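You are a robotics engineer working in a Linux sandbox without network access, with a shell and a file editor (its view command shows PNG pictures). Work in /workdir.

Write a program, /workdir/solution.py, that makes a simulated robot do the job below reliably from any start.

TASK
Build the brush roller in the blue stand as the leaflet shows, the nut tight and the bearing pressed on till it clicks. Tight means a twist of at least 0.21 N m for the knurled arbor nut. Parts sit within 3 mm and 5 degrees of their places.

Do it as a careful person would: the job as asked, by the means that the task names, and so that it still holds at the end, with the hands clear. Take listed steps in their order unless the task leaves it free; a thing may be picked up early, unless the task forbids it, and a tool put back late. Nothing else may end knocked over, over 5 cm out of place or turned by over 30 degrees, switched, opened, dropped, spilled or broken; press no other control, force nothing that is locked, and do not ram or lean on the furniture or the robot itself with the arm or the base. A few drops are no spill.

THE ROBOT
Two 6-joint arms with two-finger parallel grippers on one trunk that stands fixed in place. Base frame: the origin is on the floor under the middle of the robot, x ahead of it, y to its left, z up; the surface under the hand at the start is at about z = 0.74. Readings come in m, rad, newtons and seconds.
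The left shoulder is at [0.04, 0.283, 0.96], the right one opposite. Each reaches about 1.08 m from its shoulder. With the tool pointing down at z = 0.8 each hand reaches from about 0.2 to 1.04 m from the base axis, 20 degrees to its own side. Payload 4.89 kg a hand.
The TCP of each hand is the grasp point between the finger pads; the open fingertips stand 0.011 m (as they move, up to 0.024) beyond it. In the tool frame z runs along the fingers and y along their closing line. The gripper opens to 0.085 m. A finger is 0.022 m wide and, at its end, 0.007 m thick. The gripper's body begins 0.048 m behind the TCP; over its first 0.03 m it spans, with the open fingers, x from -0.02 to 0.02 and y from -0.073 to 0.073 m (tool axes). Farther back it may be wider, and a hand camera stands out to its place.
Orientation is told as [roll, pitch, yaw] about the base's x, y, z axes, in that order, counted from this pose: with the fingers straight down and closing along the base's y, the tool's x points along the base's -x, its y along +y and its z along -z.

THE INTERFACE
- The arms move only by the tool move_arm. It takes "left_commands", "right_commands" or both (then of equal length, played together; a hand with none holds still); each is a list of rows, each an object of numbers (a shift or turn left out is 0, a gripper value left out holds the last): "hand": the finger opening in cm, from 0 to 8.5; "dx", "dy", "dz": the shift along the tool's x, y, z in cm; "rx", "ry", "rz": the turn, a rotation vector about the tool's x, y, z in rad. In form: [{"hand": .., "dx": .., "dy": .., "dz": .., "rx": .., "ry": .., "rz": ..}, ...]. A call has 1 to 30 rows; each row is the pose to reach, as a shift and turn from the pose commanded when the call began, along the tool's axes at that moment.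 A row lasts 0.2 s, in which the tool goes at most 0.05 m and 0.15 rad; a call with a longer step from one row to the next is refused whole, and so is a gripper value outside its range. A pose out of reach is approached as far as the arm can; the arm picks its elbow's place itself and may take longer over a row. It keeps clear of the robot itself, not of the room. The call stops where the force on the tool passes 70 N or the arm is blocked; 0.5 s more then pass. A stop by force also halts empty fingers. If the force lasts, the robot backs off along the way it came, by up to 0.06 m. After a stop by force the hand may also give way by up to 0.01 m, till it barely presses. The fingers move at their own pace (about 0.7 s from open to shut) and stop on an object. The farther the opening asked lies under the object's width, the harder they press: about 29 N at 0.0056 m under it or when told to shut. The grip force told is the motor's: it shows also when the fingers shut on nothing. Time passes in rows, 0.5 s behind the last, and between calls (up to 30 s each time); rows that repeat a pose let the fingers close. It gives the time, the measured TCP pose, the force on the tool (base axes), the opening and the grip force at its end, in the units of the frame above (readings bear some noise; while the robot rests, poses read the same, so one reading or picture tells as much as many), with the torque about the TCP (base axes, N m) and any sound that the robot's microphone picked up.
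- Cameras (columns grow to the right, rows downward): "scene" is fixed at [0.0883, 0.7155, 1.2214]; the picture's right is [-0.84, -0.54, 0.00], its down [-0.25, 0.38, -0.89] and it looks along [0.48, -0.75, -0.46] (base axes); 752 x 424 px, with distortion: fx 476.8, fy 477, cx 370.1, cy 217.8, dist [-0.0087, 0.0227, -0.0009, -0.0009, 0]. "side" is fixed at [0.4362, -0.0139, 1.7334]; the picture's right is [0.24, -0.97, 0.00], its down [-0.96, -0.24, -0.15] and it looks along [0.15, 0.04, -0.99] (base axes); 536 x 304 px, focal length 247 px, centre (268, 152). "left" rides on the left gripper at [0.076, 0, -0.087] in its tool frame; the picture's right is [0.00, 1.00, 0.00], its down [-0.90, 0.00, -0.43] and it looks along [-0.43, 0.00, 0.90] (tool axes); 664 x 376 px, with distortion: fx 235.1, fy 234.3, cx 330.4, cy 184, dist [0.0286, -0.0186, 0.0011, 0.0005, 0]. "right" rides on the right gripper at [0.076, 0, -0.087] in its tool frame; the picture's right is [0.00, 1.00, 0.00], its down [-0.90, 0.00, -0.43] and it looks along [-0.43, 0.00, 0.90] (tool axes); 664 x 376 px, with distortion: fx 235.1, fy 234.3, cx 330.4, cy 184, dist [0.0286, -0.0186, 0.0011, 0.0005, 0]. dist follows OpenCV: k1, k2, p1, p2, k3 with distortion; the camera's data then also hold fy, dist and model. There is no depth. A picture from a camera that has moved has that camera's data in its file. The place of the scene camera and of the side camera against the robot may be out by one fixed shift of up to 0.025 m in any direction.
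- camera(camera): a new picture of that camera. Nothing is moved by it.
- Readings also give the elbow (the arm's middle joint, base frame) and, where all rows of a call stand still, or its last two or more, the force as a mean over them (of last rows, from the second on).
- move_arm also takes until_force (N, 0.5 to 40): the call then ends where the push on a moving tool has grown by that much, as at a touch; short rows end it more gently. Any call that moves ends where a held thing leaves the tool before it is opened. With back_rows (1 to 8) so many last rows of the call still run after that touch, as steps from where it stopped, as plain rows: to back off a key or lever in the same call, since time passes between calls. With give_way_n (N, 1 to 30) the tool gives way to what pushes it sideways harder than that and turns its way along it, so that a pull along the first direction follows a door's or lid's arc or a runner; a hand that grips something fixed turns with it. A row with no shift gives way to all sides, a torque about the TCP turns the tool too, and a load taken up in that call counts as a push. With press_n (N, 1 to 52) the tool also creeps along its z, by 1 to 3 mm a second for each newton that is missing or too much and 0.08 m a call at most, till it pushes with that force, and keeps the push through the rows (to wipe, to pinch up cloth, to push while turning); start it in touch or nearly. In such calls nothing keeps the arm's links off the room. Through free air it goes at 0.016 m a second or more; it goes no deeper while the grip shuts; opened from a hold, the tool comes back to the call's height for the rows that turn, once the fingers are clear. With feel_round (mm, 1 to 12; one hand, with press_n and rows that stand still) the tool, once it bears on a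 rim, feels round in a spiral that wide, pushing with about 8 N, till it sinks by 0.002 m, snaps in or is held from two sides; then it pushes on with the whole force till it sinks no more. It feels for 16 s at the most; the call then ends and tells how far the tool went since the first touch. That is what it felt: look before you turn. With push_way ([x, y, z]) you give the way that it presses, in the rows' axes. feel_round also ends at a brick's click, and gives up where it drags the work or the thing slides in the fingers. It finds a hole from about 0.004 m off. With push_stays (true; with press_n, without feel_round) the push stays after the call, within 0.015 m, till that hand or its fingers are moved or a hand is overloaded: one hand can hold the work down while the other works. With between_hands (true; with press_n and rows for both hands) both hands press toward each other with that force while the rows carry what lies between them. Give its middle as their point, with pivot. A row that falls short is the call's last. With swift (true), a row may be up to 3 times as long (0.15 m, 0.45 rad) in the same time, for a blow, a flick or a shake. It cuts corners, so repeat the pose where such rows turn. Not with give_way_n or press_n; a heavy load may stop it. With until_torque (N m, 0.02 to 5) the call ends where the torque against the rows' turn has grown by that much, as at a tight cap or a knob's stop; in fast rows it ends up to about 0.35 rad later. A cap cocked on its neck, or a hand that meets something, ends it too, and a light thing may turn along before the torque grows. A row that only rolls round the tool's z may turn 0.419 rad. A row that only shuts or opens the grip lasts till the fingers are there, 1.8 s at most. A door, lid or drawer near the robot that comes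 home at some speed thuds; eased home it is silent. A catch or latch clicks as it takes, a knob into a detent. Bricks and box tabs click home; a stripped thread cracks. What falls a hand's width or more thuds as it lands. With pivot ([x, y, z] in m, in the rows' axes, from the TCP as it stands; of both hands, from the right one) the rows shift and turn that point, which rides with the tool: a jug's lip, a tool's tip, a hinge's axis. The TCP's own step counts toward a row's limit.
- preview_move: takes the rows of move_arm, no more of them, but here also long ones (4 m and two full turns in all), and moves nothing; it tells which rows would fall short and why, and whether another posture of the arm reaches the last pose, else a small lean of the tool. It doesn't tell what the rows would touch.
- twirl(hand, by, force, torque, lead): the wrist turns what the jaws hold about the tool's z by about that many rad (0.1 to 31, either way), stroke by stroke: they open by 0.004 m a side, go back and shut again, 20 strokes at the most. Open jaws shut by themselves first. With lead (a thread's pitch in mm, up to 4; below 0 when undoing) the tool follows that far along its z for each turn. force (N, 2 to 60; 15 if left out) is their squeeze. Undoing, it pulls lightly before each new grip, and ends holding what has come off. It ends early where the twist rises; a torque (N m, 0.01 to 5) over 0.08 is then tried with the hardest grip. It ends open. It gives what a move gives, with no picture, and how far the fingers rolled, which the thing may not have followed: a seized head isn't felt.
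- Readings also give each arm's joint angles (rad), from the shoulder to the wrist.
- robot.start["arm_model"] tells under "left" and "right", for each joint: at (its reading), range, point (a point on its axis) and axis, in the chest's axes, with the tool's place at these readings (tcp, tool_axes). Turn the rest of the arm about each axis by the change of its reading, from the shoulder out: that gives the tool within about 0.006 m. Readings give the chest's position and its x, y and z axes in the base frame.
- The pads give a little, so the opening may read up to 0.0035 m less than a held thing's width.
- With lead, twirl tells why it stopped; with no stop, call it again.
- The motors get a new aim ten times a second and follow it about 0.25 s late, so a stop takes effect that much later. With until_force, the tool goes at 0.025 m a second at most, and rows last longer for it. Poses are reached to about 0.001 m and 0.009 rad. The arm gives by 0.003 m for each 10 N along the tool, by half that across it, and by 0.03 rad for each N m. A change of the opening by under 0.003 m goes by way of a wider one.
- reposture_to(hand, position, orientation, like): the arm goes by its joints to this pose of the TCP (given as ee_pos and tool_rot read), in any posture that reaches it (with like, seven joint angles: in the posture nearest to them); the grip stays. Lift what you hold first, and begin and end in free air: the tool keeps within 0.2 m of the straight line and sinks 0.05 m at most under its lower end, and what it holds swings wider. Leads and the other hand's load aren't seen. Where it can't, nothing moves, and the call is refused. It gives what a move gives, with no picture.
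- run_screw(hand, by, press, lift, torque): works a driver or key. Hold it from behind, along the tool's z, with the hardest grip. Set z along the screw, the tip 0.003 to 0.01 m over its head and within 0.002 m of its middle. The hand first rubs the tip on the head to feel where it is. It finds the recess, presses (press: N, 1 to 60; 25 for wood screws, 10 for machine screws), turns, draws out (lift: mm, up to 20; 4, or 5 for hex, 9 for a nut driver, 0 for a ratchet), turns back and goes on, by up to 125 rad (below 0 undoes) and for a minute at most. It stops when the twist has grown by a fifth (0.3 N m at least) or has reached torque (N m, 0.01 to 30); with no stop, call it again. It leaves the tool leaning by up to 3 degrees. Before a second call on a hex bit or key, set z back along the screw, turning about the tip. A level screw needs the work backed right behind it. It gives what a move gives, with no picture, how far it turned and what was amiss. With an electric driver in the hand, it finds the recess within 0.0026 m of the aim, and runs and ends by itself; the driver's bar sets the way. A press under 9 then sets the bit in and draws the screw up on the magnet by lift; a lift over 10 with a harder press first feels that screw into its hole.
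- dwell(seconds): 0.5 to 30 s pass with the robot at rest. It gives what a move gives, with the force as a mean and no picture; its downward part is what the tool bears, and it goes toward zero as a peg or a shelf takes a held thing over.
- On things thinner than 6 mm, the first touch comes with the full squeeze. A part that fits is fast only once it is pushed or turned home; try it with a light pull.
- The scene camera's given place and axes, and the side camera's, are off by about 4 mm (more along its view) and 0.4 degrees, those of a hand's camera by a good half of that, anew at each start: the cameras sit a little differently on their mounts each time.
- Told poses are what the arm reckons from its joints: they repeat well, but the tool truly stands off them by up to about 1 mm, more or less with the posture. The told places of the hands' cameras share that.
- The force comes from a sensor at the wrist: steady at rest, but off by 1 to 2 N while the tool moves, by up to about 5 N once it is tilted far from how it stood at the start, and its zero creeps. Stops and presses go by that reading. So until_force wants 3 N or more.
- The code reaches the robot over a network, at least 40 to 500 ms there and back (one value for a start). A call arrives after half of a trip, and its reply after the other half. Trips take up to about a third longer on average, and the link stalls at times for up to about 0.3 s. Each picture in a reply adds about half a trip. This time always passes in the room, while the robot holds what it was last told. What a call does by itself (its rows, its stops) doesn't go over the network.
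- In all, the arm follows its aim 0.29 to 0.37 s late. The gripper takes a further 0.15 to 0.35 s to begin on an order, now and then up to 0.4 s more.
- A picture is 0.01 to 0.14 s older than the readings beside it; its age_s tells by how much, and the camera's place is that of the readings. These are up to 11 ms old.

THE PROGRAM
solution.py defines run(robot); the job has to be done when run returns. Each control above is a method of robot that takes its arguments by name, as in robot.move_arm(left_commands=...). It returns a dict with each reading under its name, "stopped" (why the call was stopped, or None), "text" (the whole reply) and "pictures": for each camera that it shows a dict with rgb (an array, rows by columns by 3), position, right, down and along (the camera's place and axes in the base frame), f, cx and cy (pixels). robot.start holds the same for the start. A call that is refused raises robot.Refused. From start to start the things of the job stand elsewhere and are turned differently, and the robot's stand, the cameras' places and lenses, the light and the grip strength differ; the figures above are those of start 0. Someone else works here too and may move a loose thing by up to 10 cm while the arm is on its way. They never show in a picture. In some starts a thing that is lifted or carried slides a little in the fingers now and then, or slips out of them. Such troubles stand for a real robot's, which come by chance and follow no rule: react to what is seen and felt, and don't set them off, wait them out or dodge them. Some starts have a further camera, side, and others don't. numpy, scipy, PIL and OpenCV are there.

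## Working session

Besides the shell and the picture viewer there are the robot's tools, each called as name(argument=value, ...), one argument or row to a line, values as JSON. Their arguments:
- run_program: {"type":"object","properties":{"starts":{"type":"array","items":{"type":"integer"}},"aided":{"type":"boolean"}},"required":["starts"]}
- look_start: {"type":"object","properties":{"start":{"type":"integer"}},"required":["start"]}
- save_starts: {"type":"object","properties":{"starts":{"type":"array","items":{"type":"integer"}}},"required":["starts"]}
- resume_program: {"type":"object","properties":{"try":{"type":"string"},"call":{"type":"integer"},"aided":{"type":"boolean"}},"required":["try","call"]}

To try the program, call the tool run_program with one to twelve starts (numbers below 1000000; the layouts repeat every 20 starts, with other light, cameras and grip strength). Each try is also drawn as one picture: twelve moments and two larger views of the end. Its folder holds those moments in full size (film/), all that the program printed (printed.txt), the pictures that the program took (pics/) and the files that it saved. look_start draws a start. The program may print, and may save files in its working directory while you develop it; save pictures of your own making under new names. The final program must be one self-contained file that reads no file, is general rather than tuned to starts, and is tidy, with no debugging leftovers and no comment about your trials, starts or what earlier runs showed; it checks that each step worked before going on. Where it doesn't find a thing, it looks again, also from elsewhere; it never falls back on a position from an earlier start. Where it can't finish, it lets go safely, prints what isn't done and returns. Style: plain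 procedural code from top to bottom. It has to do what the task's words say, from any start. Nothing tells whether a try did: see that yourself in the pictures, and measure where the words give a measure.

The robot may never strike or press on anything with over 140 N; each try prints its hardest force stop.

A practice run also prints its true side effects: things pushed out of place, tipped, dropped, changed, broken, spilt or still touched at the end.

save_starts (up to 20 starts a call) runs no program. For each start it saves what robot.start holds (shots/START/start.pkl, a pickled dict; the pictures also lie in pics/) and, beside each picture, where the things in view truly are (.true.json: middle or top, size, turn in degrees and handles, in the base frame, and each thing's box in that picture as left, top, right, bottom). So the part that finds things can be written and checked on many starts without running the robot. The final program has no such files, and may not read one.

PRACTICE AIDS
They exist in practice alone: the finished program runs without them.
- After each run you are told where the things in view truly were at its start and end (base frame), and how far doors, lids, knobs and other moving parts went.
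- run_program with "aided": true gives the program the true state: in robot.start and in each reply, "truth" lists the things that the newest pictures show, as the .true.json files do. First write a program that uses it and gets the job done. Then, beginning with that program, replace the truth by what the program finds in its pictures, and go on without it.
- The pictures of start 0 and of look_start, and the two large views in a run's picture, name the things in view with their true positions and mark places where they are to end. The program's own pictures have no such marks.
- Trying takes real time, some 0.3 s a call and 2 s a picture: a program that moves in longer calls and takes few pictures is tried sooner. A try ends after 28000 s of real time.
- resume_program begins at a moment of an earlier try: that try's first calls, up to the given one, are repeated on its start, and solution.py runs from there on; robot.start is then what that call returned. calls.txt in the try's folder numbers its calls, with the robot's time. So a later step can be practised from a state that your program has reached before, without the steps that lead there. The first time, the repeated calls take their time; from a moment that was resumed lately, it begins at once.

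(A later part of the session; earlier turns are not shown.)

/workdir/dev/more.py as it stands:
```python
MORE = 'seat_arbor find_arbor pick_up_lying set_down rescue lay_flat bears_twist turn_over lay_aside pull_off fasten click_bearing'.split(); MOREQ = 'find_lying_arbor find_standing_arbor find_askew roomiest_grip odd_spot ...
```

View /tmp/m.png

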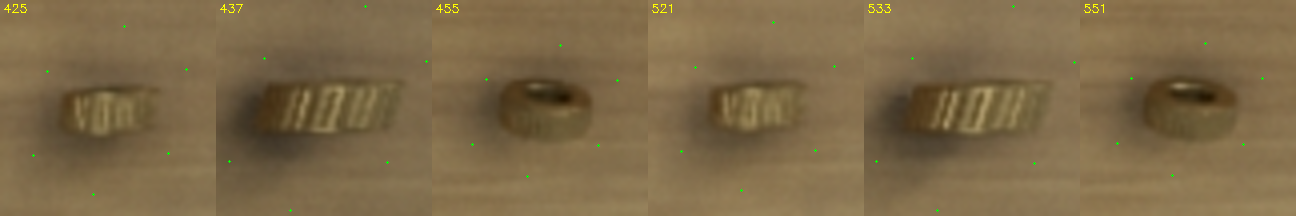

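```bash
cd /workdir && ls && ls dev && wc -l dev/main.py && cat dev/mk.sh && sed -n 1,330p dev/main.py
```

```text
dev
pics
runs
shots
solution.py
start0
__pycache__
base.py
cases.py
data.py
debug.py
drops.py
exp_drop.py
exp_drop2.py
exp_drop3.py
exp_flipb.py
exp_flipn.py
exp_nut.py
exp_nut2.py
exp_rings.py
fixcases.py
fixcases2.py
geo.py
main.py
mk.sh
mont.py
more.py
mounts.pkl
resume.py
runlog.py
show.py
summ.py
t_arb.py
t_arbor.py
t_arbor2.py
t_arbor3.py
t_arbor4.py
t_b72.py
t_b72b.py
t_cal.py
t_close.py
t_crops.py
t_dims.py
t_expo.py
t_find.py
t_find2.py
t_flip.py
t_hand.py
t_ik.py
t_miss.py
t_n116.py
t_nutfp.py
t_nutrim.py
t_odd.py
t_odd2.py
t_odd3.py
t_odd4.py
t_odd5.py
t_odd6.py
t_phantom.py
t_reach.py
t_seat.py
t_seat2.py
t_seat3.py
t_seat4.py
t_seat5.py
t_stats.py
v0.py
v1.py
v2.py
v3.py
v3b.py
v4.py
v5.py
v5b.py
v6.py
1257 dev/main.py
#!/bin/bash
cd /workdir
if [ "$1" = clean ]; then cp dev/main.py solution.py; else (cat dev/main.py; echo "MORE=open"; ) >/dev/null; (cat dev/main.py; echo; cat dev/more.py; cat dev/debug.py) > solution.py; fi
python3 -m py_compile solution.py && rm -rf __pycache__ && wc -l solution.py
"""Builds the brush roller: arbor into the stand, rings on in the leaflet's order, nut tight, bearing clicked on.

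Things are found with the hand cameras: by their colour against the wooden table first, then by fitting their edges.
Lengths are in m. A ring's place is the middle of its top face, the arbor's the middle of its foot.
"""
import re

import cv2
import numpy as np
from scipy.optimize import least_squares
from scipy.spatial.transform import Rotation

ORDER = ('flange', 'steel brush', 'spacer', 'brass brush', 'spacer', 'nylon brush', 'flange', 'nut', 'bearing')

# Sizes, the radii of the circles seen on top, and the colours of face and rim against the wood (see TINT).
BRUSH = dict(radius=0.0275, height=0.021, circles=(0.016, 0.0085), wall=False)
PARTS = {
    'flange': dict(radius=0.021, height=0.0107, circles=(0.0207, 0.0088), wall=True,
                   face=(-0.8, -0.19, -0.43), rim=(-0.8, -0.14, -0.33)),
    'spacer': dict(radius=0.014, height=0.0107, circles=(0.0137, 0.0085), wall=True,
                   face=(0.22, -0.18, -0.4), rim=(-0.18, -0.01, -0.03)),
    'steel brush': dict(BRUSH, face=(-0.2, -0.55, -1.15), rim=(-0.15, -0.26, -0.6)),
    'brass brush': dict(BRUSH, face=(0.05, 0.01, 0.94), rim=(-0.76, 0.11, 1.33)),
    'nylon brush': dict(BRUSH, face=(-0.4, 0.95, 0.2), rim=(-0.85, 0.8, 0.16)),
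    'nut': dict(radius=0.0165, height=0.014, circles=(0.0163, 0.0087), wall=True,
                face=(-0.1, -0.03, 0.06), rim=(-0.35, 0.03, 0.13)),
    'bearing': dict(radius=0.016, height=0.010, circles=(0.0158, 0.0135, 0.009, 0.0062), wall=False,
                    face=(0.05, 0.21, 0.03), rim=(-0.2, -0.01, -0.07)),
}
# The stand's plate, block and socket: half length, half width, height.
PLATE, BLOCK, SOCKET = (0.0498, 0.060, 0.0125), (0.0262, 0.0262, 0.050), (0.0079, 0.0079, 0.050)
# Heights on the arbor over its foot.
SQUARE, COLLAR, GRIP, THREAD, SHOULDER, ARBOR = 0.032, 0.040, 0.147, 0.158, 0.164, 0.182
SHAFT, STUB, LEAD = 0.016, 0.012, 0.002
HOLDER = 0.008
TIGHT = 0.21

TABLE = 0.74
FOOT = TABLE + BLOCK[2] - SQUARE
TRAVEL = FOOT + ARBOR + 0.045
HIGH = 1.08
PALM = 0.046
MEETING = np.array([0.5, 0.0, 1.08])
UP = np.array([0.0, 0.0, 1.0])
LEVEL = np.eye(3)
DOWN = np.diag([-1.0, 1.0, -1.0])
CELL = 0.002
MAP = np.stack(np.meshgrid(np.arange(0.15, 1.15, CELL), np.arange(-0.75, 0.75, CELL), [0.0], indexing='ij'), -1)[:, :, 0]
# Log RGB to brightness, redness and yellowness.
TINT = np.array([[1 / 3, 1 / 3, 1 / 3], [1, -1, 0], [0.5, 0.5, -1]], np.float32)
# Where the hands look from, round by round: x, y, z and forward tilt.
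LOOKOUTS = (
    ((0.50, -0.22, 1.06, 0.0), (0.74, -0.20, 1.06, 0.2), (0.50, 0.28, 1.06, 0.0), (0.74, 0.28, 1.06, 0.2)),
    ((0.62, -0.38, 1.0, 0.0), (0.76, -0.05, 1.0, 0.2), (0.52, -0.03, 1.0, 0.0),
     (0.52, 0.15, 1.0, 0.0), (0.78, 0.15, 1.0, 0.2), (0.66, 0.44, 1.0, 0.0)),
    ((0.36, -0.25, 1.02, 0.0), (0.80, -0.35, 1.02, 0.3), (0.64, -0.12, 1.02, 0.0),
     (0.64, 0.10, 1.02, 0.0), (0.80, 0.40, 1.02, 0.3), (0.36, 0.25, 1.02, 0.0)),
)


# ---------------------------------------------------------------- pictures

def turned(roll=0.0, pitch=0.0, yaw=0.0):
    return Rotation.from_euler('xyz', [roll, pitch, yaw]).as_matrix()


def at_height(place, z):
    return np.array([place[0], place[1], z])


def apart(a, b):
    return np.hypot(a[0] - b[0], a[1] - b[1])


def distance_to(place):
    return np.hypot(MAP[..., 0] - place[0], MAP[..., 1] - place[1])


def against_wood(rgb):
    """Each pixel's tint less that of the bare table round it, which takes out the light and the colour cast."""
    tint = np.log(rgb + 4) @ TINT.T
    woody = (np.abs(tint[..., 1] - 0.23) < 0.15) & (np.abs(tint[..., 2] - 0.5) < 0.25)
    woody[int(0.55 * len(rgb)):] = False
    usual = np.median(tint[woody] if woody.any() else tint[0], 0)
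    # Where wood or brass is overexposed, the red that is cut off follows from the green.
    burnt = (rgb[..., 0] > 248) & (rgb[..., 2] < 0.7 * rgb[..., 1])
    tint += (burnt * np.maximum(usual[1] - tint[..., 1], 0))[..., None] * TINT[:, 0]
    weight = (np.abs(tint - usual) < [0.7, 0.07, 0.13]).all(-1).astype(np.float32)[..., None] + 1e-4
    nearby = cv2.GaussianBlur(weight * np.where(weight > 1, tint, usual), (0, 0), 22)
    return tint - nearby / cv2.GaussianBlur(weight, (0, 0), 22)[..., None]


def remount(view, mount):
    """The view with its camera shifted and turned on its mount."""
    axes = Rotation.from_rotvec(mount[3:]).as_matrix() @ view['told axes']
    return dict(view, axes=axes, eye=view['told eye'] + mount[:3] @ view['told axes'])


def make_view(picture, mount):
    rgb = cv2.GaussianBlur(picture['rgb'].astype(np.float32), (0, 0), 0.6)
    view = {'tint': against_wood(rgb),
            'across': cv2.Scharr(rgb, cv2.CV_32F, 1, 0) / 32,
            'downward': cv2.Scharr(rgb, cv2.CV_32F, 0, 1) / 32,
            'told eye': np.array(picture['position'], float),
            'told axes': np.array([picture['right'], picture['down'], picture['along']], float),
            'focal': np.array([picture['f'], picture.get('fy', picture['f'])]),
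            'centre': np.array([picture['cx'], picture['cy']]) - 1.0,
            'dist': picture.get('dist', np.zeros(5))}
    return remount(view, mount)


def project(view, points):
    local = (points - view['eye']) @ view['axes'].T
    depth = np.maximum(local[..., 2], 1e-3)
    x, y = local[..., 0] / depth, local[..., 1] / depth
    k1, k2, p1, p2, k3 = view['dist']
    r2 = np.minimum(x * x + y * y, 3.0)
    gain = 1 + r2 * (k1 + r2 * (k2 + r2 * k3))
    bent = np.stack([x * gain + 2 * p1 * x * y + p2 * (r2 + 2 * x * x),
                     y * gain + 2 * p2 * x * y + p1 * (r2 + 2 * y * y)], -1)
    return bent * view['focal'] + view['centre']


def sample(image, pixels):
    flat = np.clip(pixels, -9, 9999).reshape(-1, 2).astype(np.float32)
    padded = np.pad(flat, ((0, -len(flat) % 1024), (0, 0))).reshape(-1, 1024, 2)
    values = cv2.remap(image, padded, None, cv2.INTER_LINEAR)
    return values.reshape(-1, 3)[:len(flat)].reshape(*pixels.shape[:-1], 3)


def in_sight(view, points):
    """Whether points show in the part of the picture that the fingers leave free, and not too slantwise."""
    height, width = view['tint'].shape[:2]
    share = project(view, points) / [width, height]
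    steep = np.linalg.norm((points - view['eye'])[..., :2], axis=-1) < 1.3 * (view['eye'][2] - points[..., 2])
    return steep & (np.abs(share - [0.5, 0.28]) < [0.495, 0.275]).all(-1)


# ---------------------------------------------------------------- fitting edges

def arc(radius, z, middle=0.0, span=2 * np.pi, pieces=12):
    angle = middle + span * ((np.arange(pieces)[:, None] + np.linspace(0, 1, 5)) / pieces - 0.5)
    return np.stack([radius * np.cos(angle), radius * np.sin(angle), np.full_like(angle, z)], -1)


def straight(a, b, pieces):
    share = (np.arange(pieces)[:, None] + np.linspace(0, 1, 5)) / pieces
    return np.array(a) + share[..., None] * (np.array(b) - np.array(a))


def stand_outline(eye):
    lines = []
    for (x, y, top), pieces in ((PLATE, 8), (BLOCK, 5), (SOCKET, 2)):
        corners = np.array([[x, y], [-x, y], [-x, -y], [x, -y]])
        for a, b in zip(corners, np.roll(corners, 1, 0)):
            z = 0.0 if top == PLATE[2] and (eye[:2] - (a + b) / 2) @ (a + b) > 0 else top
            side = straight([*(a + 0.05 * (b - a)), z], [*(b + 0.05 * (a - b)), z], pieces)
            sight = side[:, 2, None] + np.linspace(0, 1, 80)[:, None] * (eye - side[:, 2, None])
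            hidden = (np.abs(sight) < np.add(BLOCK, 0.004)).all(-1).any(-1)
            lines.append(side[~hidden | (top == BLOCK[2])])
    return lines


def outline(kind, eye):
    """Short pieces of a thing's edges as they show from the eye, all in the thing's own axes."""
    facing = np.arctan2(eye[1], eye[0])
    if kind == 'stand':
        lines = stand_outline(eye)
    elif kind == 'tip':
        lines = [arc(0.0047, ARBOR, facing, pieces=8), arc(0.006, ARBOR - 0.0013, facing, 4.4, 6)]
    elif kind == 'arbor':
        lines = [arc(0.0138, COLLAR, facing, 4.4, 8), arc(0.0073, SHOULDER - 0.001, facing, 2.6, 4),
                 arc(0.0047, ARBOR, facing, pieces=8)]
        for side in turned(yaw=facing)[:, 1] * [[1], [-1]]:
            lines.append(straight(0.0078 * side + 0.05 * UP, 0.0078 * side + 0.13 * UP, 6))
            lines.append(straight(0.006 * side + 0.168 * UP, 0.006 * side + 0.18 * UP, 2))
    else:
        part = PARTS[kind]
        near, far = (0.0, 0.0004 - part['height']) if eye[2] > 0 else (-part['height'], -0.0004)
        lines = [arc(radius, near, facing) for radius in part['circles']]
        if part['wall'] and np.hypot(eye[0], eye[1]) > 2 * part['radius']:
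            lines.append(arc(part['circles'][0], far, facing, 2.0, 4))
    return np.concatenate(lines)


def edge_pixels(view, lines):
    pixels = project(view, lines)
    step = np.diff(pixels, axis=-2)
    normal = step[..., ::-1] * [1, -1] / (np.linalg.norm(step, axis=-1, keepdims=True) + 1e-9)
    return (pixels[..., 1:, :] + pixels[..., :-1, :]) / 2, normal


def contrast(view, middle, normal):
    change = sample(view['across'], middle) * normal[..., :1] + sample(view['downward'], middle) * normal[..., 1:]
    return np.linalg.norm(change.mean(-2), axis=-1)


def fit(views, kind, place, frame, shift, turn=(0, 0, 0), step=0.001, rounds=3):
    """Searches shifts and turns along the frame's axes, ever finer, for the pose with the sharpest edges."""
    outlines = [outline(kind, frame.T @ (view['eye'] - place)) for view in views]
    reach, best = np.array([*shift, *turn], float), np.zeros(6)
    steps = step * np.repeat([1.0, 8 if kind == 'arbor' else 25 if kind == 'stand' else 60], 3)
    for _ in range(rounds):
        spans = [np.arange(-round(far / each), round(far / each) + 1) * each for far, each in zip(reach, steps)]
        trials = best + np.stack(np.meshgrid(*spans, indexing='ij'), -1).reshape(-1, 6)
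        places, frames = place + trials[:, :3] @ frame.T, frame @ Rotation.from_rotvec(trials[:, 3:]).as_matrix()
        sharpness = np.zeros(len(trials))
        for view, lines in zip(views, outlines):
            for some in np.array_split(np.arange(len(trials)), len(trials) // 1000 + 1):
                points = lines.reshape(-1, 3) @ frames[some].transpose(0, 2, 1) + places[some, None]
                sharpness[some] += np.sqrt(contrast(view, *edge_pixels(view, points.reshape(-1, *lines.shape)))).mean(-1)
        k = sharpness.argmax()
        best, reach, steps = trials[k], steps * (reach > 0), steps / 3
    return places[k], frames[k], sharpness[k] / len(views)


def fit_mount(views, place, frame):
    """How the camera truly sits on its mount, and where the stand is, from views of the stand from two sides."""
    poses = [fit([view], 'stand', place, frame, (0.009, 0.009, 0), (0, 0, 0.025), rounds=2)[:2] for view in views]
    guess = np.array([0, 0, 0, 0, 0, 0, place[0], place[1], np.arctan2(frame[1, 0], frame[0, 0])])

    def misses(guess, edges):
        all_misses = [0.6 * guess[:6] / np.repeat([0.002, 0.004], 3)]
        for view, points, found, normals in edges:
            points = at_height(guess[6:], TABLE) + points @ turned(yaw=guess[8]).T
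            miss = ((project(remount(view, guess[:6]), points) - found) * normals).sum(1)
            all_misses.append(miss / (1 + (miss / 0.5) ** 2) ** 0.25)
        return np.concatenate(all_misses)

    for reach in (3.0, 2.0, 2.0, 1.5):
        edges, shifts = [], np.linspace(-reach, reach, 41)
        for view, (place, frame) in zip(views, poses):
            view = remount(view, guess[:6])
            lines = outline('stand', frame.T @ (view['eye'] - place))
            middle, normal = edge_pixels(view, place + lines @ frame.T)
            strength = contrast(view, middle + shifts[:, None, None, None] * normal, normal)
            best = strength.argmax(0)
            good = (best > 0) & (best < len(shifts) - 1) & (strength.max(0) > 1.5)
            found = middle.mean(1) + shifts[best, None] * normal.mean(1)
            edges.append((view, lines[good, 2], found[good], normal.mean(1)[good]))
        result = least_squares(misses, guess, x_scale=0.001, args=(edges,))
        guess = result.x
        poses = [(at_height(guess[6:], TABLE), turned(yaw=guess[8]))] * len(views)
    return guess[:6], poses[0], np.median(np.abs(result.fun))


# ---------------------------------------------------------------- finding things

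def overhead(view, height):
    """The picture laid on the map at this height over the table, and which of the map it covers."""
    points = MAP + (TABLE + height) * UP
    return sample(view['tint'], project(view, points)), in_sight(view, points)


def share_of_views(views, height, test):
    maps = [overhead(view, height) for view in views]
    return sum(1.0 * (test(tint) & seen) for tint, seen in maps) / np.maximum(sum(1 * seen for _, seen in maps), 1)


def is_wood(tint):
    return (np.abs(tint - [-0.1, 0, 0]) < [0.5, 0.1, 0.2]).all(-1)


def is_blue(tint):
    return (tint[..., 1] < -0.55) & (tint[..., 2] < -0.8)


def is_grey(tint):
    return (np.abs(tint[..., 1:] - [-0.2, -0.42]) < [0.16, 0.28]).all(-1)


def is_steel(tint):
    return (tint[..., 1] > -0.45) & (tint[..., 2] < -0.17)


def is_backdrop(tint):
    return is_wood(tint) | is_blue(tint)


def without_specks(mask, width):
    kernel = np.ones([int(width / CELL) | 1] * 2, np.uint8)
    return cv2.morphologyEx(mask.astype(np.uint8), cv2.MORPH_OPEN, kernel) > 0


def bare_table(view):
    tint, seen = overhead(view, 0.0)
    return without_specks(is_wood(tint) & seen, 0.018)


def ring_mean(image, inner, outer):
    reach = np.arange(-int(outer / CELL), int(outer / CELL) + 1) * CELL
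    radius = np.hypot(reach, reach[:, None])
    kernel = ((radius >= inner) & (radius <= outer)).astype(np.float32)
    return cv2.filter2D(image.astype(np.float32), -1, kernel / kernel.sum())


def peaks(score, least, count):
    """The best cells of a map, well apart."""
    score, cells = score.copy(), []
    while len(cells) < count and score.max() > least:
        cells.append(np.unravel_index(score.argmax(), score.shape))
        score[distance_to(MAP[cells[-1]]) < 0.025] = least
    return cells


def colour_miss(tint, kind, zone):
    expected = np.array(PARTS[kind][zone])
    slack = np.array([0.28, 0.05, 0.1]) + [0.1, 0.2, 0.2] * np.abs(expected)
    return (((tint - expected) / slack) ** 2).sum(-1) * (0.4 if kind == 'bearing' else 1)


def tints_round(view, place, radius, middle=0.0, span=2 * np.pi):
    """The tints along an arc; near the camera over a wider band, so that they blur as they do from afar."""
    band = 0.0042 * np.sqrt(max(0, 1 - (np.linalg.norm(view['eye'] - place) / 0.25) ** 2))
    points = [arc(radius + off, 0.0, middle, span).reshape(-1, 3) for off in np.linspace(-band, band, 7)]
    return sample(view['tint'], project(view, place + np.array(points))).mean(0)


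def unlikeness(view, kind, place, sharpness):
    """How little the picture at this place looks like such a part: under 5 it passes for one."""
    bore, face, rim = (tints_round(view, place, radius) for radius in (0.003, 0.0115, 0.0185))
    colours = colour_miss(face, kind, 'face').mean() + 0.5 * colour_miss(rim.mean(0), kind, 'rim')
    # The nut is much like the wood: its outline may hardly show, but its bore must.
    darkness, least_sharpness = (1.0, 3.2) if kind == 'nut' else (0.3, 4.0)
    return colours + 15 * max(0, bore[:, 0].mean() + darkness) + 5 * max(0, least_sharpness - sharpness)


def find_parts(view, known):
    """The parts that lie flat in the view. Where one is known to lie, less likeness will do."""
    found = []
```

```bash
cd /workdir && sed -n 330,760p dev/main.py
```

```text
    found = []
    for kind, part in PARTS.items():
        tint, seen = overhead(view, part['height'])
        crowded = 15 * np.maximum(0, 0.45 - ring_mean(is_wood(tint), 0.034, 0.042))
        miss = ring_mean(np.minimum(colour_miss(tint, kind, 'face'), 20), 0.010, 0.013) + crowded
        miss += 6 * np.maximum(ring_mean(tint[..., 0], 0, 0.005) + 1.3, 0) + 99 * (ring_mean(seen, 0, 0.02) < 0.99)
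        for cell in peaks(-miss, -8, 6):
            place = at_height(MAP[cell], TABLE + part['height'])
            place, _, sharpness = fit([view], kind, place, LEVEL, (0.004, 0.004, 0), rounds=2)
            found.append(dict(kind=kind, place=place, miss=unlikeness(view, kind, place, sharpness) + crowded[cell]))
    kept = []
    for part in sorted(found, key=lambda part: part['miss']):
        familiar = any(old['kind'] == part['kind'] and apart(old['place'], part['place']) < 0.012 for old in known)
        if part['miss'] < (9 if familiar else 5) and all(apart(part['place'], other['place']) > 0.025 for other in kept):
            kept.append(part)
    return kept


def steepest(views, place):
    """The view that shows this place best, or None."""
    showing = [view for view in views if in_sight(view, place + arc(0.025, 0.0)).all()]
    return min(showing, key=lambda view: apart(view['eye'], place), default=None)


def find_stand(views):
    blue, wood = share_of_views(views, PLATE[2], is_blue), share_of_views(views, PLATE[2], is_wood)
    score = np.minimum(ring_mean(blue, 0.036, 0.05), 0.7) + ring_mean(wood, 0.085, 0.1) - ring_mean(wood, 0, 0.055)
    for cell in peaks(score, 1.0, 2):
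        place = at_height(MAP[cell], TABLE)
        view = steepest(views, place)
        if view:
            place, frame, _ = fit([view], 'stand', place, LEVEL, (0.016, 0.016, 0), (0, 0, np.pi / 2), 0.002, 1)
            place, frame, sharpness = fit([view], 'stand', place, frame, (0.003, 0.003, 0), (0, 0, 0.05), rounds=2)
            if sharpness > 2.7:
                return place, frame
    return None


def find_holders(views):
    """Places that look like the arbor's grey holder, the likeliest first."""
    grey, wood = share_of_views(views, HOLDER, is_grey), share_of_views(views, HOLDER, is_wood)
    score = ring_mean(grey, 0, 0.026) + ring_mean(wood, 0.04, 0.05) - ring_mean(wood, 0.021, 0.025)
    return [at_height(MAP[cell], TABLE + HOLDER) for cell in peaks(score, 1.1, 3)]


def find_lying_arbor(views, area):
    """The middle of the arbor and its heading from foot to top if it lies in this area of the map, else None."""
    # Its shape from above, zone by zone: weight, from and to along it, from and to beside it.
    zones = ((1.0, 0.0, ARBOR, 0.0, 0.005), (-1.0, 0.0, ARBOR, 0.015, 0.021), (0.3, SQUARE, COLLAR, 0.008, 0.014),
             (-0.15, 0.012, 0.027, 0.01, 0.014), (-0.15, 0.045, 0.06, 0.01, 0.014),
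             (-0.1, -0.014, -0.002, 0.0, 0.008), (-0.1, ARBOR + 0.002, ARBOR + 0.014, 0.0, 0.008))
    covered = (1 - share_of_views(views, 0.012, is_backdrop)).astype(np.float32)
    grid = np.stack(np.meshgrid(*[np.arange(-55, 56) * CELL] * 2, indexing='ij'), -1)
    found, best = None, 0.7
    for heading in np.arange(0, 2 * np.pi, 0.04):
        along, beside = (grid @ turned(yaw=heading)[:2, :2] + [ARBOR / 2, 0]).transpose(2, 0, 1)
        kernel = np.zeros(along.shape, np.float32)
        for weight, start, end, inner, outer in zones:
            zone = (along >= start) & (along <= end) & (np.abs(beside) >= inner) & (np.abs(beside) <= outer)
            kernel += weight * zone / zone.sum()
        score = cv2.filter2D(covered, -1, kernel, borderType=cv2.BORDER_REPLICATE) * area
        for cell in peaks(score, best, 1):
            found, best = (at_height(MAP[cell], TABLE + 0.011), heading), score[cell]
    return found


def find_standing_arbor(views, near):
    """The foot of the arbor and no heading if it stands about here, on the table or on anything low, else None."""
    lifts, scores = np.arange(0, BLOCK[2] + 0.001, 0.005), []
    for lift in lifts:
        # The polished shaft mirrors the table; only the tip, the thread and the collar show as steel.
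        score = 0
        for z, inner, outer in ((ARBOR, 0.0, 0.004), (GRIP, 0.0, 0.005), (COLLAR, 0.009, 0.013)):
            steel = share_of_views(views, lift + z, is_steel)
            score += (ring_mean(steel, inner, outer) - 0.5 * ring_mean(steel, 0.017, 0.022)) / 3
        scores.append(score * (distance_to(near) < 0.15))
    score, lift = np.max(scores, 0), lifts[np.argmax(scores, 0)]
    for cell in peaks(score, 0.65, 3):
        place = at_height(MAP[cell], TABLE + lift[cell])
        showing = [view for view in views if in_sight(view, place + 0.1 * UP)]
        if len(showing) > 1:
            place, _, sharpness = fit(showing, 'arbor', place, LEVEL, (0.004, 0.004, 0.012), step=0.002)
            if sharpness * score[cell] > 2.2:
                return place, None
    return None


def stands_out(view, kind, place, frame):
    """From 0 to 1: how well a ring in this pose fills its outline in the picture and has only backdrop round it."""
    part, eye = PARTS[kind], frame.T @ (view['eye'] - place)
    rims = np.concatenate([arc(part['radius'], z) for z in (0.0, -part['height'])]).reshape(-1, 3)
    hull = cv2.convexHull(np.clip(project(view, place + rims @ frame.T), -999, 999).round().astype(np.int32))
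    shape = cv2.fillConvexPoly(np.zeros(view['tint'].shape[:2], np.uint8), hull, 1)
    halo = cv2.dilate(shape, np.ones((9, 9))) > cv2.dilate(shape, np.ones((3, 3)))
    if not halo.any():
        return 0.0
    filled = 1 - is_backdrop(view['tint'][shape > 0]).mean()
    if abs(eye[2]) > 0.5 * np.linalg.norm(eye):
        # The nut and the bearing are much like the wood, but their faces tell. A slanted face is lighter or darker.
        face = place + arc(0.0112, 0.0 if eye[2] > 0 else -part['height']) @ frame.T
        tints = part['face'] + (sample(view['tint'], project(view, face)) - part['face']) * [0.4, 1, 1]
        filled = max(filled, 1 - np.minimum(colour_miss(tints, kind, 'face'), 20).mean() / 8)
    return filled * is_backdrop(view['tint'][halo]).mean()


def find_askew(views, kind, spot):
    """How much this spot looks like such a ring, however it lies, and the middle and the axis that fit best."""
    half, rough, fine = PARTS[kind]['height'] / 2, [], []
    for tilt, count, step in ((0.0, 1, 0.0), (0.4, 6, np.pi / 3), (0.8, 10, np.pi / 5), (np.pi / 2, 8, np.pi / 8)):
        for frame in (turned(pitch=tilt, yaw=k * step) for k in range(count)):
            place = at_height(spot, TABLE + 0.017) + half * frame[:, 2]
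            rough.append(fit(views, kind, place, frame, (0.012, 0.012, 0.012), step=0.002, rounds=1))
    for place, frame, _ in sorted(rough, key=lambda pose: -pose[2])[:6]:
        place, frame, sharpness = fit(views, kind, place, frame, (0.002, 0.002, 0.002), (0.24, 0.24, 0), 0.002, 2)
        share = np.mean([stands_out(view, kind, place, frame) for view in views])
        fine.append((sharpness, share, place - half * frame[:, 2], frame[:, 2]))
    _, _, middle, axis = max(fine, key=lambda pose: pose[0] + pose[1])
    return max(sharpness * share for sharpness, share, _, _ in fine), middle, axis


# ---------------------------------------------------------------- moving

def reading(arm, name):
    return np.array(arm['reply'][arm['name'] + '_' + name])


def measured_pose(arm):
    return reading(arm, 'ee_pos'), turned(*reading(arm, 'tool_rot')) @ DOWN


def yaw_of(frame):
    return np.arctan2(-frame[0, 1], frame[1, 1])


def wrist(arm):
    """How far the hand is yawed from the middle of its wrist's range."""
    return arm['side'] * reading(arm, 'joint angles')[-1]


def finger_reach(opening):
    """How far the fingertips stand beyond the TCP: the fingers swing on links."""
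    return np.sqrt(0.0573 ** 2 - (opening / 2 - 0.0055) ** 2) - 0.0327


def send(arm, steps, place, frame, opening=None, **guard):
    """Plays rows and keeps track of the commanded pose. Returns whether the call was stopped."""
    rows = [dict(zip(('dx', 'dy', 'dz', 'rx', 'ry', 'rz'), map(float, step * np.repeat([100, 1], 3)))) for step in steps]
    if opening is not None:
        rows = [dict(row, hand=100 * float(opening)) for row in rows]
    arm['reply'] = arm['robot'].move_arm(**{arm['name'] + '_commands': rows}, **guard)
    stopped = bool(arm['reply']['stopped'])
    arm['clicked'] |= bool(re.search(r'heard.*(snap|click)', arm['reply']['text']))
    true_place, true_frame = measured_pose(arm)
    trust = 1.0 if stopped or 'press_n' in guard or np.linalg.norm(true_place - place) > 0.004 else 0.3
    arm['place'] = place + trust * (true_place - place)
    arm['frame'] = frame @ Rotation.from_rotvec(trust * Rotation.from_matrix(frame.T @ true_frame).as_rotvec()).as_matrix()
    return stopped


def move(arm, place, frame=None, opening=None, step=0.045, hold=1, **guard):
    frame = arm['frame'] if frame is None else frame
    shift, turn = arm['frame'].T @ (place - arm['place']), Rotation.from_matrix(arm['frame'].T @ frame).as_rotvec()
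    count = int(max(np.linalg.norm(shift) / step, np.linalg.norm(turn) / 0.14)) + 1
    if count + hold > 30:
        halfway = (arm['place'] + place) / 2, arm['frame'] @ Rotation.from_rotvec(turn / 2).as_matrix()
        return move(arm, *halfway, opening, step, 0, **guard) or move(arm, place, frame, opening, step, hold, **guard)
    shares = np.minimum(np.arange(1, count + hold + 1) / count, 1)
    return send(arm, shares[:, None] * np.concatenate([shift, turn]), place, frame, opening, **guard)


def roll(arm, angle, sink=0.0, step=0.4, hold=0, **guard):
    """Turns the hand about its own axis, clockwise from above, and sinks along it."""
    count = int(abs(angle) / step) + 1
    shares = np.minimum(np.arange(1, count + hold + 1) / count, 1)
    place, frame = arm['place'] + sink * arm['frame'][:, 2], arm['frame'] @ turned(yaw=angle)
    return send(arm, shares[:, None] * np.array([0, 0, sink, 0, 0, angle]), place, frame, **guard)


def turn_to(arm, yaw):
    goal = (yaw - yaw_of(arm['frame']) + wrist(arm) + np.pi) % (2 * np.pi) - np.pi
    for _ in range(5):
        if abs(wrist(arm) - goal) < 0.15:
            return
        roll(arm, np.clip(wrist(arm) - goal, -3, 3))
    raise RuntimeError('the wrist is blocked')


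def set_fingers(arm, opening):
    send(arm, np.zeros((2, 6)), arm['place'], arm['frame'], opening)


def holds(arm, width):
    return abs(reading(arm, 'gripper_width') - width) < 0.003


def look(arm):
    return make_view(arm['robot'].camera(camera=arm['name'])['pictures'][arm['name']], arm['mount'])


def within_reach(arm, place):
    """The place, drawn in toward the arm's base if the upright hand can't get that far."""
    reach = np.hypot(np.sqrt(0.817 ** 2 - (place[2] - 0.718) ** 2) + 0.1, 0.133) - 0.018
    base = np.array([0.06, 0.42 * arm['side'], place[2]])
    return base + (place - base) * min(1, reach / apart(place, base))


def rise(arm):
    if arm['place'][2] < TRAVEL - 0.005:
        move(arm, within_reach(arm, at_height(arm['place'], TRAVEL)), step=0.035, hold=0)


def travel(arm, place, z=TRAVEL, opening=None, pitch=0.0, step=0.045):
    """Goes over everything on the table to above this place, the hand unturned."""
    rise(arm)
    turn_to(arm, 0.0)
    arm['parked'] = False
    move(arm, within_reach(arm, at_height(place, z)), turned(pitch=pitch) @ DOWN, opening, step)


def park(arm):
    if not arm['parked']:
        travel(arm, arm['rest'], arm['rest'][2])
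        arm['parked'] = True


def other_arm(job, arm):
    return next(other for other in job['arms'] if other is not arm)


def arm_for(job, place):
    """The arm to work at this place; the other gets out of its way."""
    arm, other = sorted(job['arms'], key=lambda arm: 0.02 * arm['parked'] - arm['side'] * place[1])
    park(other)
    return arm


def beside_known(job, margin):
    """The map without the stand's block, the holder, the known parts and this much round them."""
    known = [(part['place'], PARTS[part['kind']]['radius']) for part in job['parts']]
    known += [(job['stand'][0], 0.031), (job['holder'], 0.025)]
    return np.all([distance_to(place) > radius + margin for place, radius in known], 0)


def unknown_ground(job):
    """The part of the map where neither the table nor a thing of the job has been seen."""
    return ~job['bare'] & beside_known(job, 0.01) & (distance_to(job['stand'][0]) > 0.09)


def under_large_things(job):
    """The part of the map that is off the table or under large things such as the leaflet."""
    return without_specks(unknown_ground(job), 0.062)


def bare_spot(job, arm):
    """A place on the table, at this arm's side, with nothing near it."""
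    roomy = (ring_mean(job['bare'], 0, 0.07) > 0.97) & beside_known(job, 0.07)
    cost = distance_to((0.47, 0.45 * arm['side'])) + 9 * ~roomy
    return at_height(MAP[np.unravel_index(cost.argmin(), cost.shape)], TABLE)


def obstacles(job, near):
    """Level discs round this place that the hand must keep clear of: x, y, z and radius."""
    (stand, frame), holder = job['stand'], job['holder']
    arbor = at_height(stand, FOOT) if job['stack'] else holder
    things = [(*part['place'], PARTS[part['kind']]['radius']) for part in job['parts']]
    things += [(*holder, 0.034), (*(holder + SQUARE * UP), 0.017)]
    things += [(*(arbor + z * UP), 0.009) for z in np.linspace(COLLAR, ARBOR, 12)]
    if job['stack']:
        things += [(*at_height(stand, z), BRUSH['radius']) for z in np.linspace(FOOT + COLLAR, job['stack'], 10)]
    for x, y, z in (PLATE, *((*BLOCK[:2], z) for z in np.linspace(PLATE[2], BLOCK[2], 4))):
        for edge in np.linspace(-1, 1, 13):
            for point in ((edge * x, y), (edge * x, -y), (x, edge * y), (-x, edge * y)):
                things.append((*(stand + frame @ [*point, z]), 0.0))
    things = np.array(things + [(x, y, TRAVEL, 0.0) for x, y, _ in MAP[::4, ::4][under_large_things(job)[::4, ::4]]])
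    return things[np.hypot(*(things[:, :2] - near[:2]).T) < 0.25]


def clearance(things, place, frame, opening):
    """The least sideways gap between the obstacles and the hand: fingers, links, body and camera."""
    local, gap = (things[:, :3] - place) @ frame, 1.0
    boxes = ((-0.011, 0.011, opening / 2 + 0.01, 0.028), (-0.014, 0.014, opening / 2 + 0.022, -0.011),
             (-0.02, 0.02, 0.073, -0.036), (-0.04, 0.1, 0.045, -0.058))
    for x_from, x_to, half_width, tip in boxes:
        outside = np.abs(local[:, :2] - [(x_from + x_to) / 2, 0]) - [(x_to - x_from) / 2, half_width]
        gaps = np.linalg.norm(np.maximum(outside, 0), axis=1) + np.minimum(outside.max(1), 0) - things[:, 3]
        gap = min(gap, gaps[local[:, 2] < tip].min(initial=1.0))
    return gap


def clear_yaw(job, arm, place, opening, wish=0.0):
    """The yaw near the wish in which the hand gets from where it hovers down to the place with room to spare."""
    things, way = obstacles(job, place), np.linspace(arm['place'], place, 5)
    yaws = yaw_of(arm['frame']) - wrist(arm) + np.linspace(-2.9, 2.9, 59)
    gaps = np.array([min(clearance(things, spot, turned(yaw=yaw) @ DOWN, opening) for spot in way) for yaw in yaws])
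    best = (np.minimum(gaps, 0.02) - 0.002 * np.abs(yaws - wish)).argmax()
    return yaws[best], gaps[best]


def in_hand(arm, place, frame):
    """A pose in the tool's axes."""
    tool_place, tool_frame = measured_pose(arm)
    return tool_frame.T @ (place - tool_place), tool_frame.T @ frame


def from_hand(arm, held):
    tool_place, tool_frame = measured_pose(arm)
    return tool_place + tool_frame @ held[0], tool_frame @ held[1]


def bring(arm, held, place, yaw=0.0, **how):
    """Moves the held thing, upright, to the place."""
    frame = turned(yaw=yaw) @ held[1].T
    return move(arm, place - frame @ held[0], frame, **how)


def carries(arm):
    """Whether the hand still has its load. Over the stand, fingers that lost a ring may have shut on the arbor."""
    if not arm['load'] or holds(arm, 0.0):
        return False
    return holds(arm, arm['load']['width']) or apart(arm['place'], arm['stand']) > 0.02


def set_down(arm):
    """Sets what the hand still holds down at its home, lets go and rises."""
    load = arm['load']
    if carries(arm):
        travel(arm, load['home'], step=0.025)
    if carries(arm):
        bring(arm, load['held'], at_height(load['home'], from_hand(arm, load['held'])[0][2]), hold=2)
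        bring(arm, load['held'], load['home'] - 0.01 * UP, step=0.004, until_force=5)
    set_fingers(arm, min(reading(arm, 'gripper_width') + 0.014, 0.085))
    arm['load'] = None
    rise(arm)
    set_fingers(arm, 0.085)


# ---------------------------------------------------------------- looking about

def behind_roller(job, view, place):
    sight = np.linspace(place, view['eye'], 60)
    return ((np.hypot(*(sight - job['stand'][0])[:, :2].T) < 0.03) & (sight[:, 2] < (job['stack'] or 0) + 0.005)).any()


def on_plate(job, places):
    stand, frame = job['stand']
    return (np.abs((places - stand) @ frame)[..., :2] < PLATE[:2]).all(-1)


def on_fixture(job, view, place):
    """Whether what shows at this place is of the stand, the holder or the roller."""
    return on_plate(job, place) or apart(place, job['holder']) < 0.038 or behind_roller(job, view, place)


def take_in(job, view):
    """Brings the list of loose parts and the map of bare table up to date, and returns the parts in the view."""
    job['bare'] |= bare_table(view)
    found = [part for part in find_parts(view, job['parts']) if not on_fixture(job, view, part['place'])]
    job['parts'] = found + [old for old in job['parts'] if all(apart(old['place'], new['place']) > 0.025 for new in found)]
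    return found


def survey(job, lookouts):
    views = []
    for x, y, z, tilt in lookouts:
        arm = arm_for(job, (x, y))
        travel(arm, (x, y), z, 0.085, -tilt)
        views.append(dict(look(arm), arm=arm))
    return views


def round_about(place, z, spread):
    """Lookouts that show this place from four sides."""
    return [(place[0] + ahead, place[1] + aside, z, 0.0)
            for ahead, aside in ((-0.01, -spread), (0.09, -spread), (0.09, spread), (-0.01, spread))]


def confirm_arbor(job, place):
    """Looks from straight above whether the arbor stands about here, and returns its place or None."""
    arm = arm_for(job, place)
    travel(arm, place, max(TRAVEL, place[2] + ARBOR + 0.055), 0.085)
    place, _, sharpness = fit([look(arm)], 'arbor', place, LEVEL, (0.016, 0.016, 0), rounds=2)
    return place if sharpness > 2.4 else None


def calibrate(job, arm):
    """Looks at the stand from high and low and from two sides, to learn how this hand's camera sits."""
    park(other_arm(job, arm))
    stand, frame = job['stand']
    low, views = at_height(stand, TABLE + BLOCK[2] + 0.04), []
    travel(arm, stand, opening=0.085)
    for wish in (0.0, -2.6 * arm['side']):
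        rise(arm)
        yaw, gap = clear_yaw(job, arm, low, 0.085, wish)
        turn_to(arm, yaw)
        move(arm, at_height(stand, TRAVEL), turned(yaw=yaw) @ DOWN)
        views.append(look(arm))
        if gap > 0.005:
            move(arm, low, step=0.035)
            views.append(look(arm))
    arm['mount'], job['stand'], miss = fit_mount(views, stand, frame)
    if miss > 0.6:
        raise RuntimeError('the stand does not show clearly')
    arm['stand'] = job['stand'][0]


def get_bearings(job):
    """Finds the stand and the arbor, calibrates the cameras and lists the loose parts."""
    views = []
    for lookouts in LOOKOUTS:
        views += survey(job, lookouts)
        job['stand'] = find_stand(views)
        places = [place for place in find_holders(views) if job['stand'] and apart(place, job['stand'][0]) > 0.07]
        job['holder'] = next((place for place in (confirm_arbor(job, place) for place in places) if place is not None), None)
        if job['holder'] is not None:
            break
    else:
        raise RuntimeError('the stand and the arbor were not found')
    job['bare'] = np.any([bare_table(view) for view in views], 0)
    for arm in sorted(job['arms'], key=lambda arm: arm['side'] * job['holder'][1]):
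        calibrate(job, arm)
    for view in views:
        take_in(job, remount(view, view['arm']['mount']))


# ---------------------------------------------------------------- the arbor

def grip_arbor(job, arm, place):
    """Grips the standing arbor and lifts it. Returns whether it is in the hand."""
    place = confirm_arbor(job, place)
    if place is None:
        return False
```

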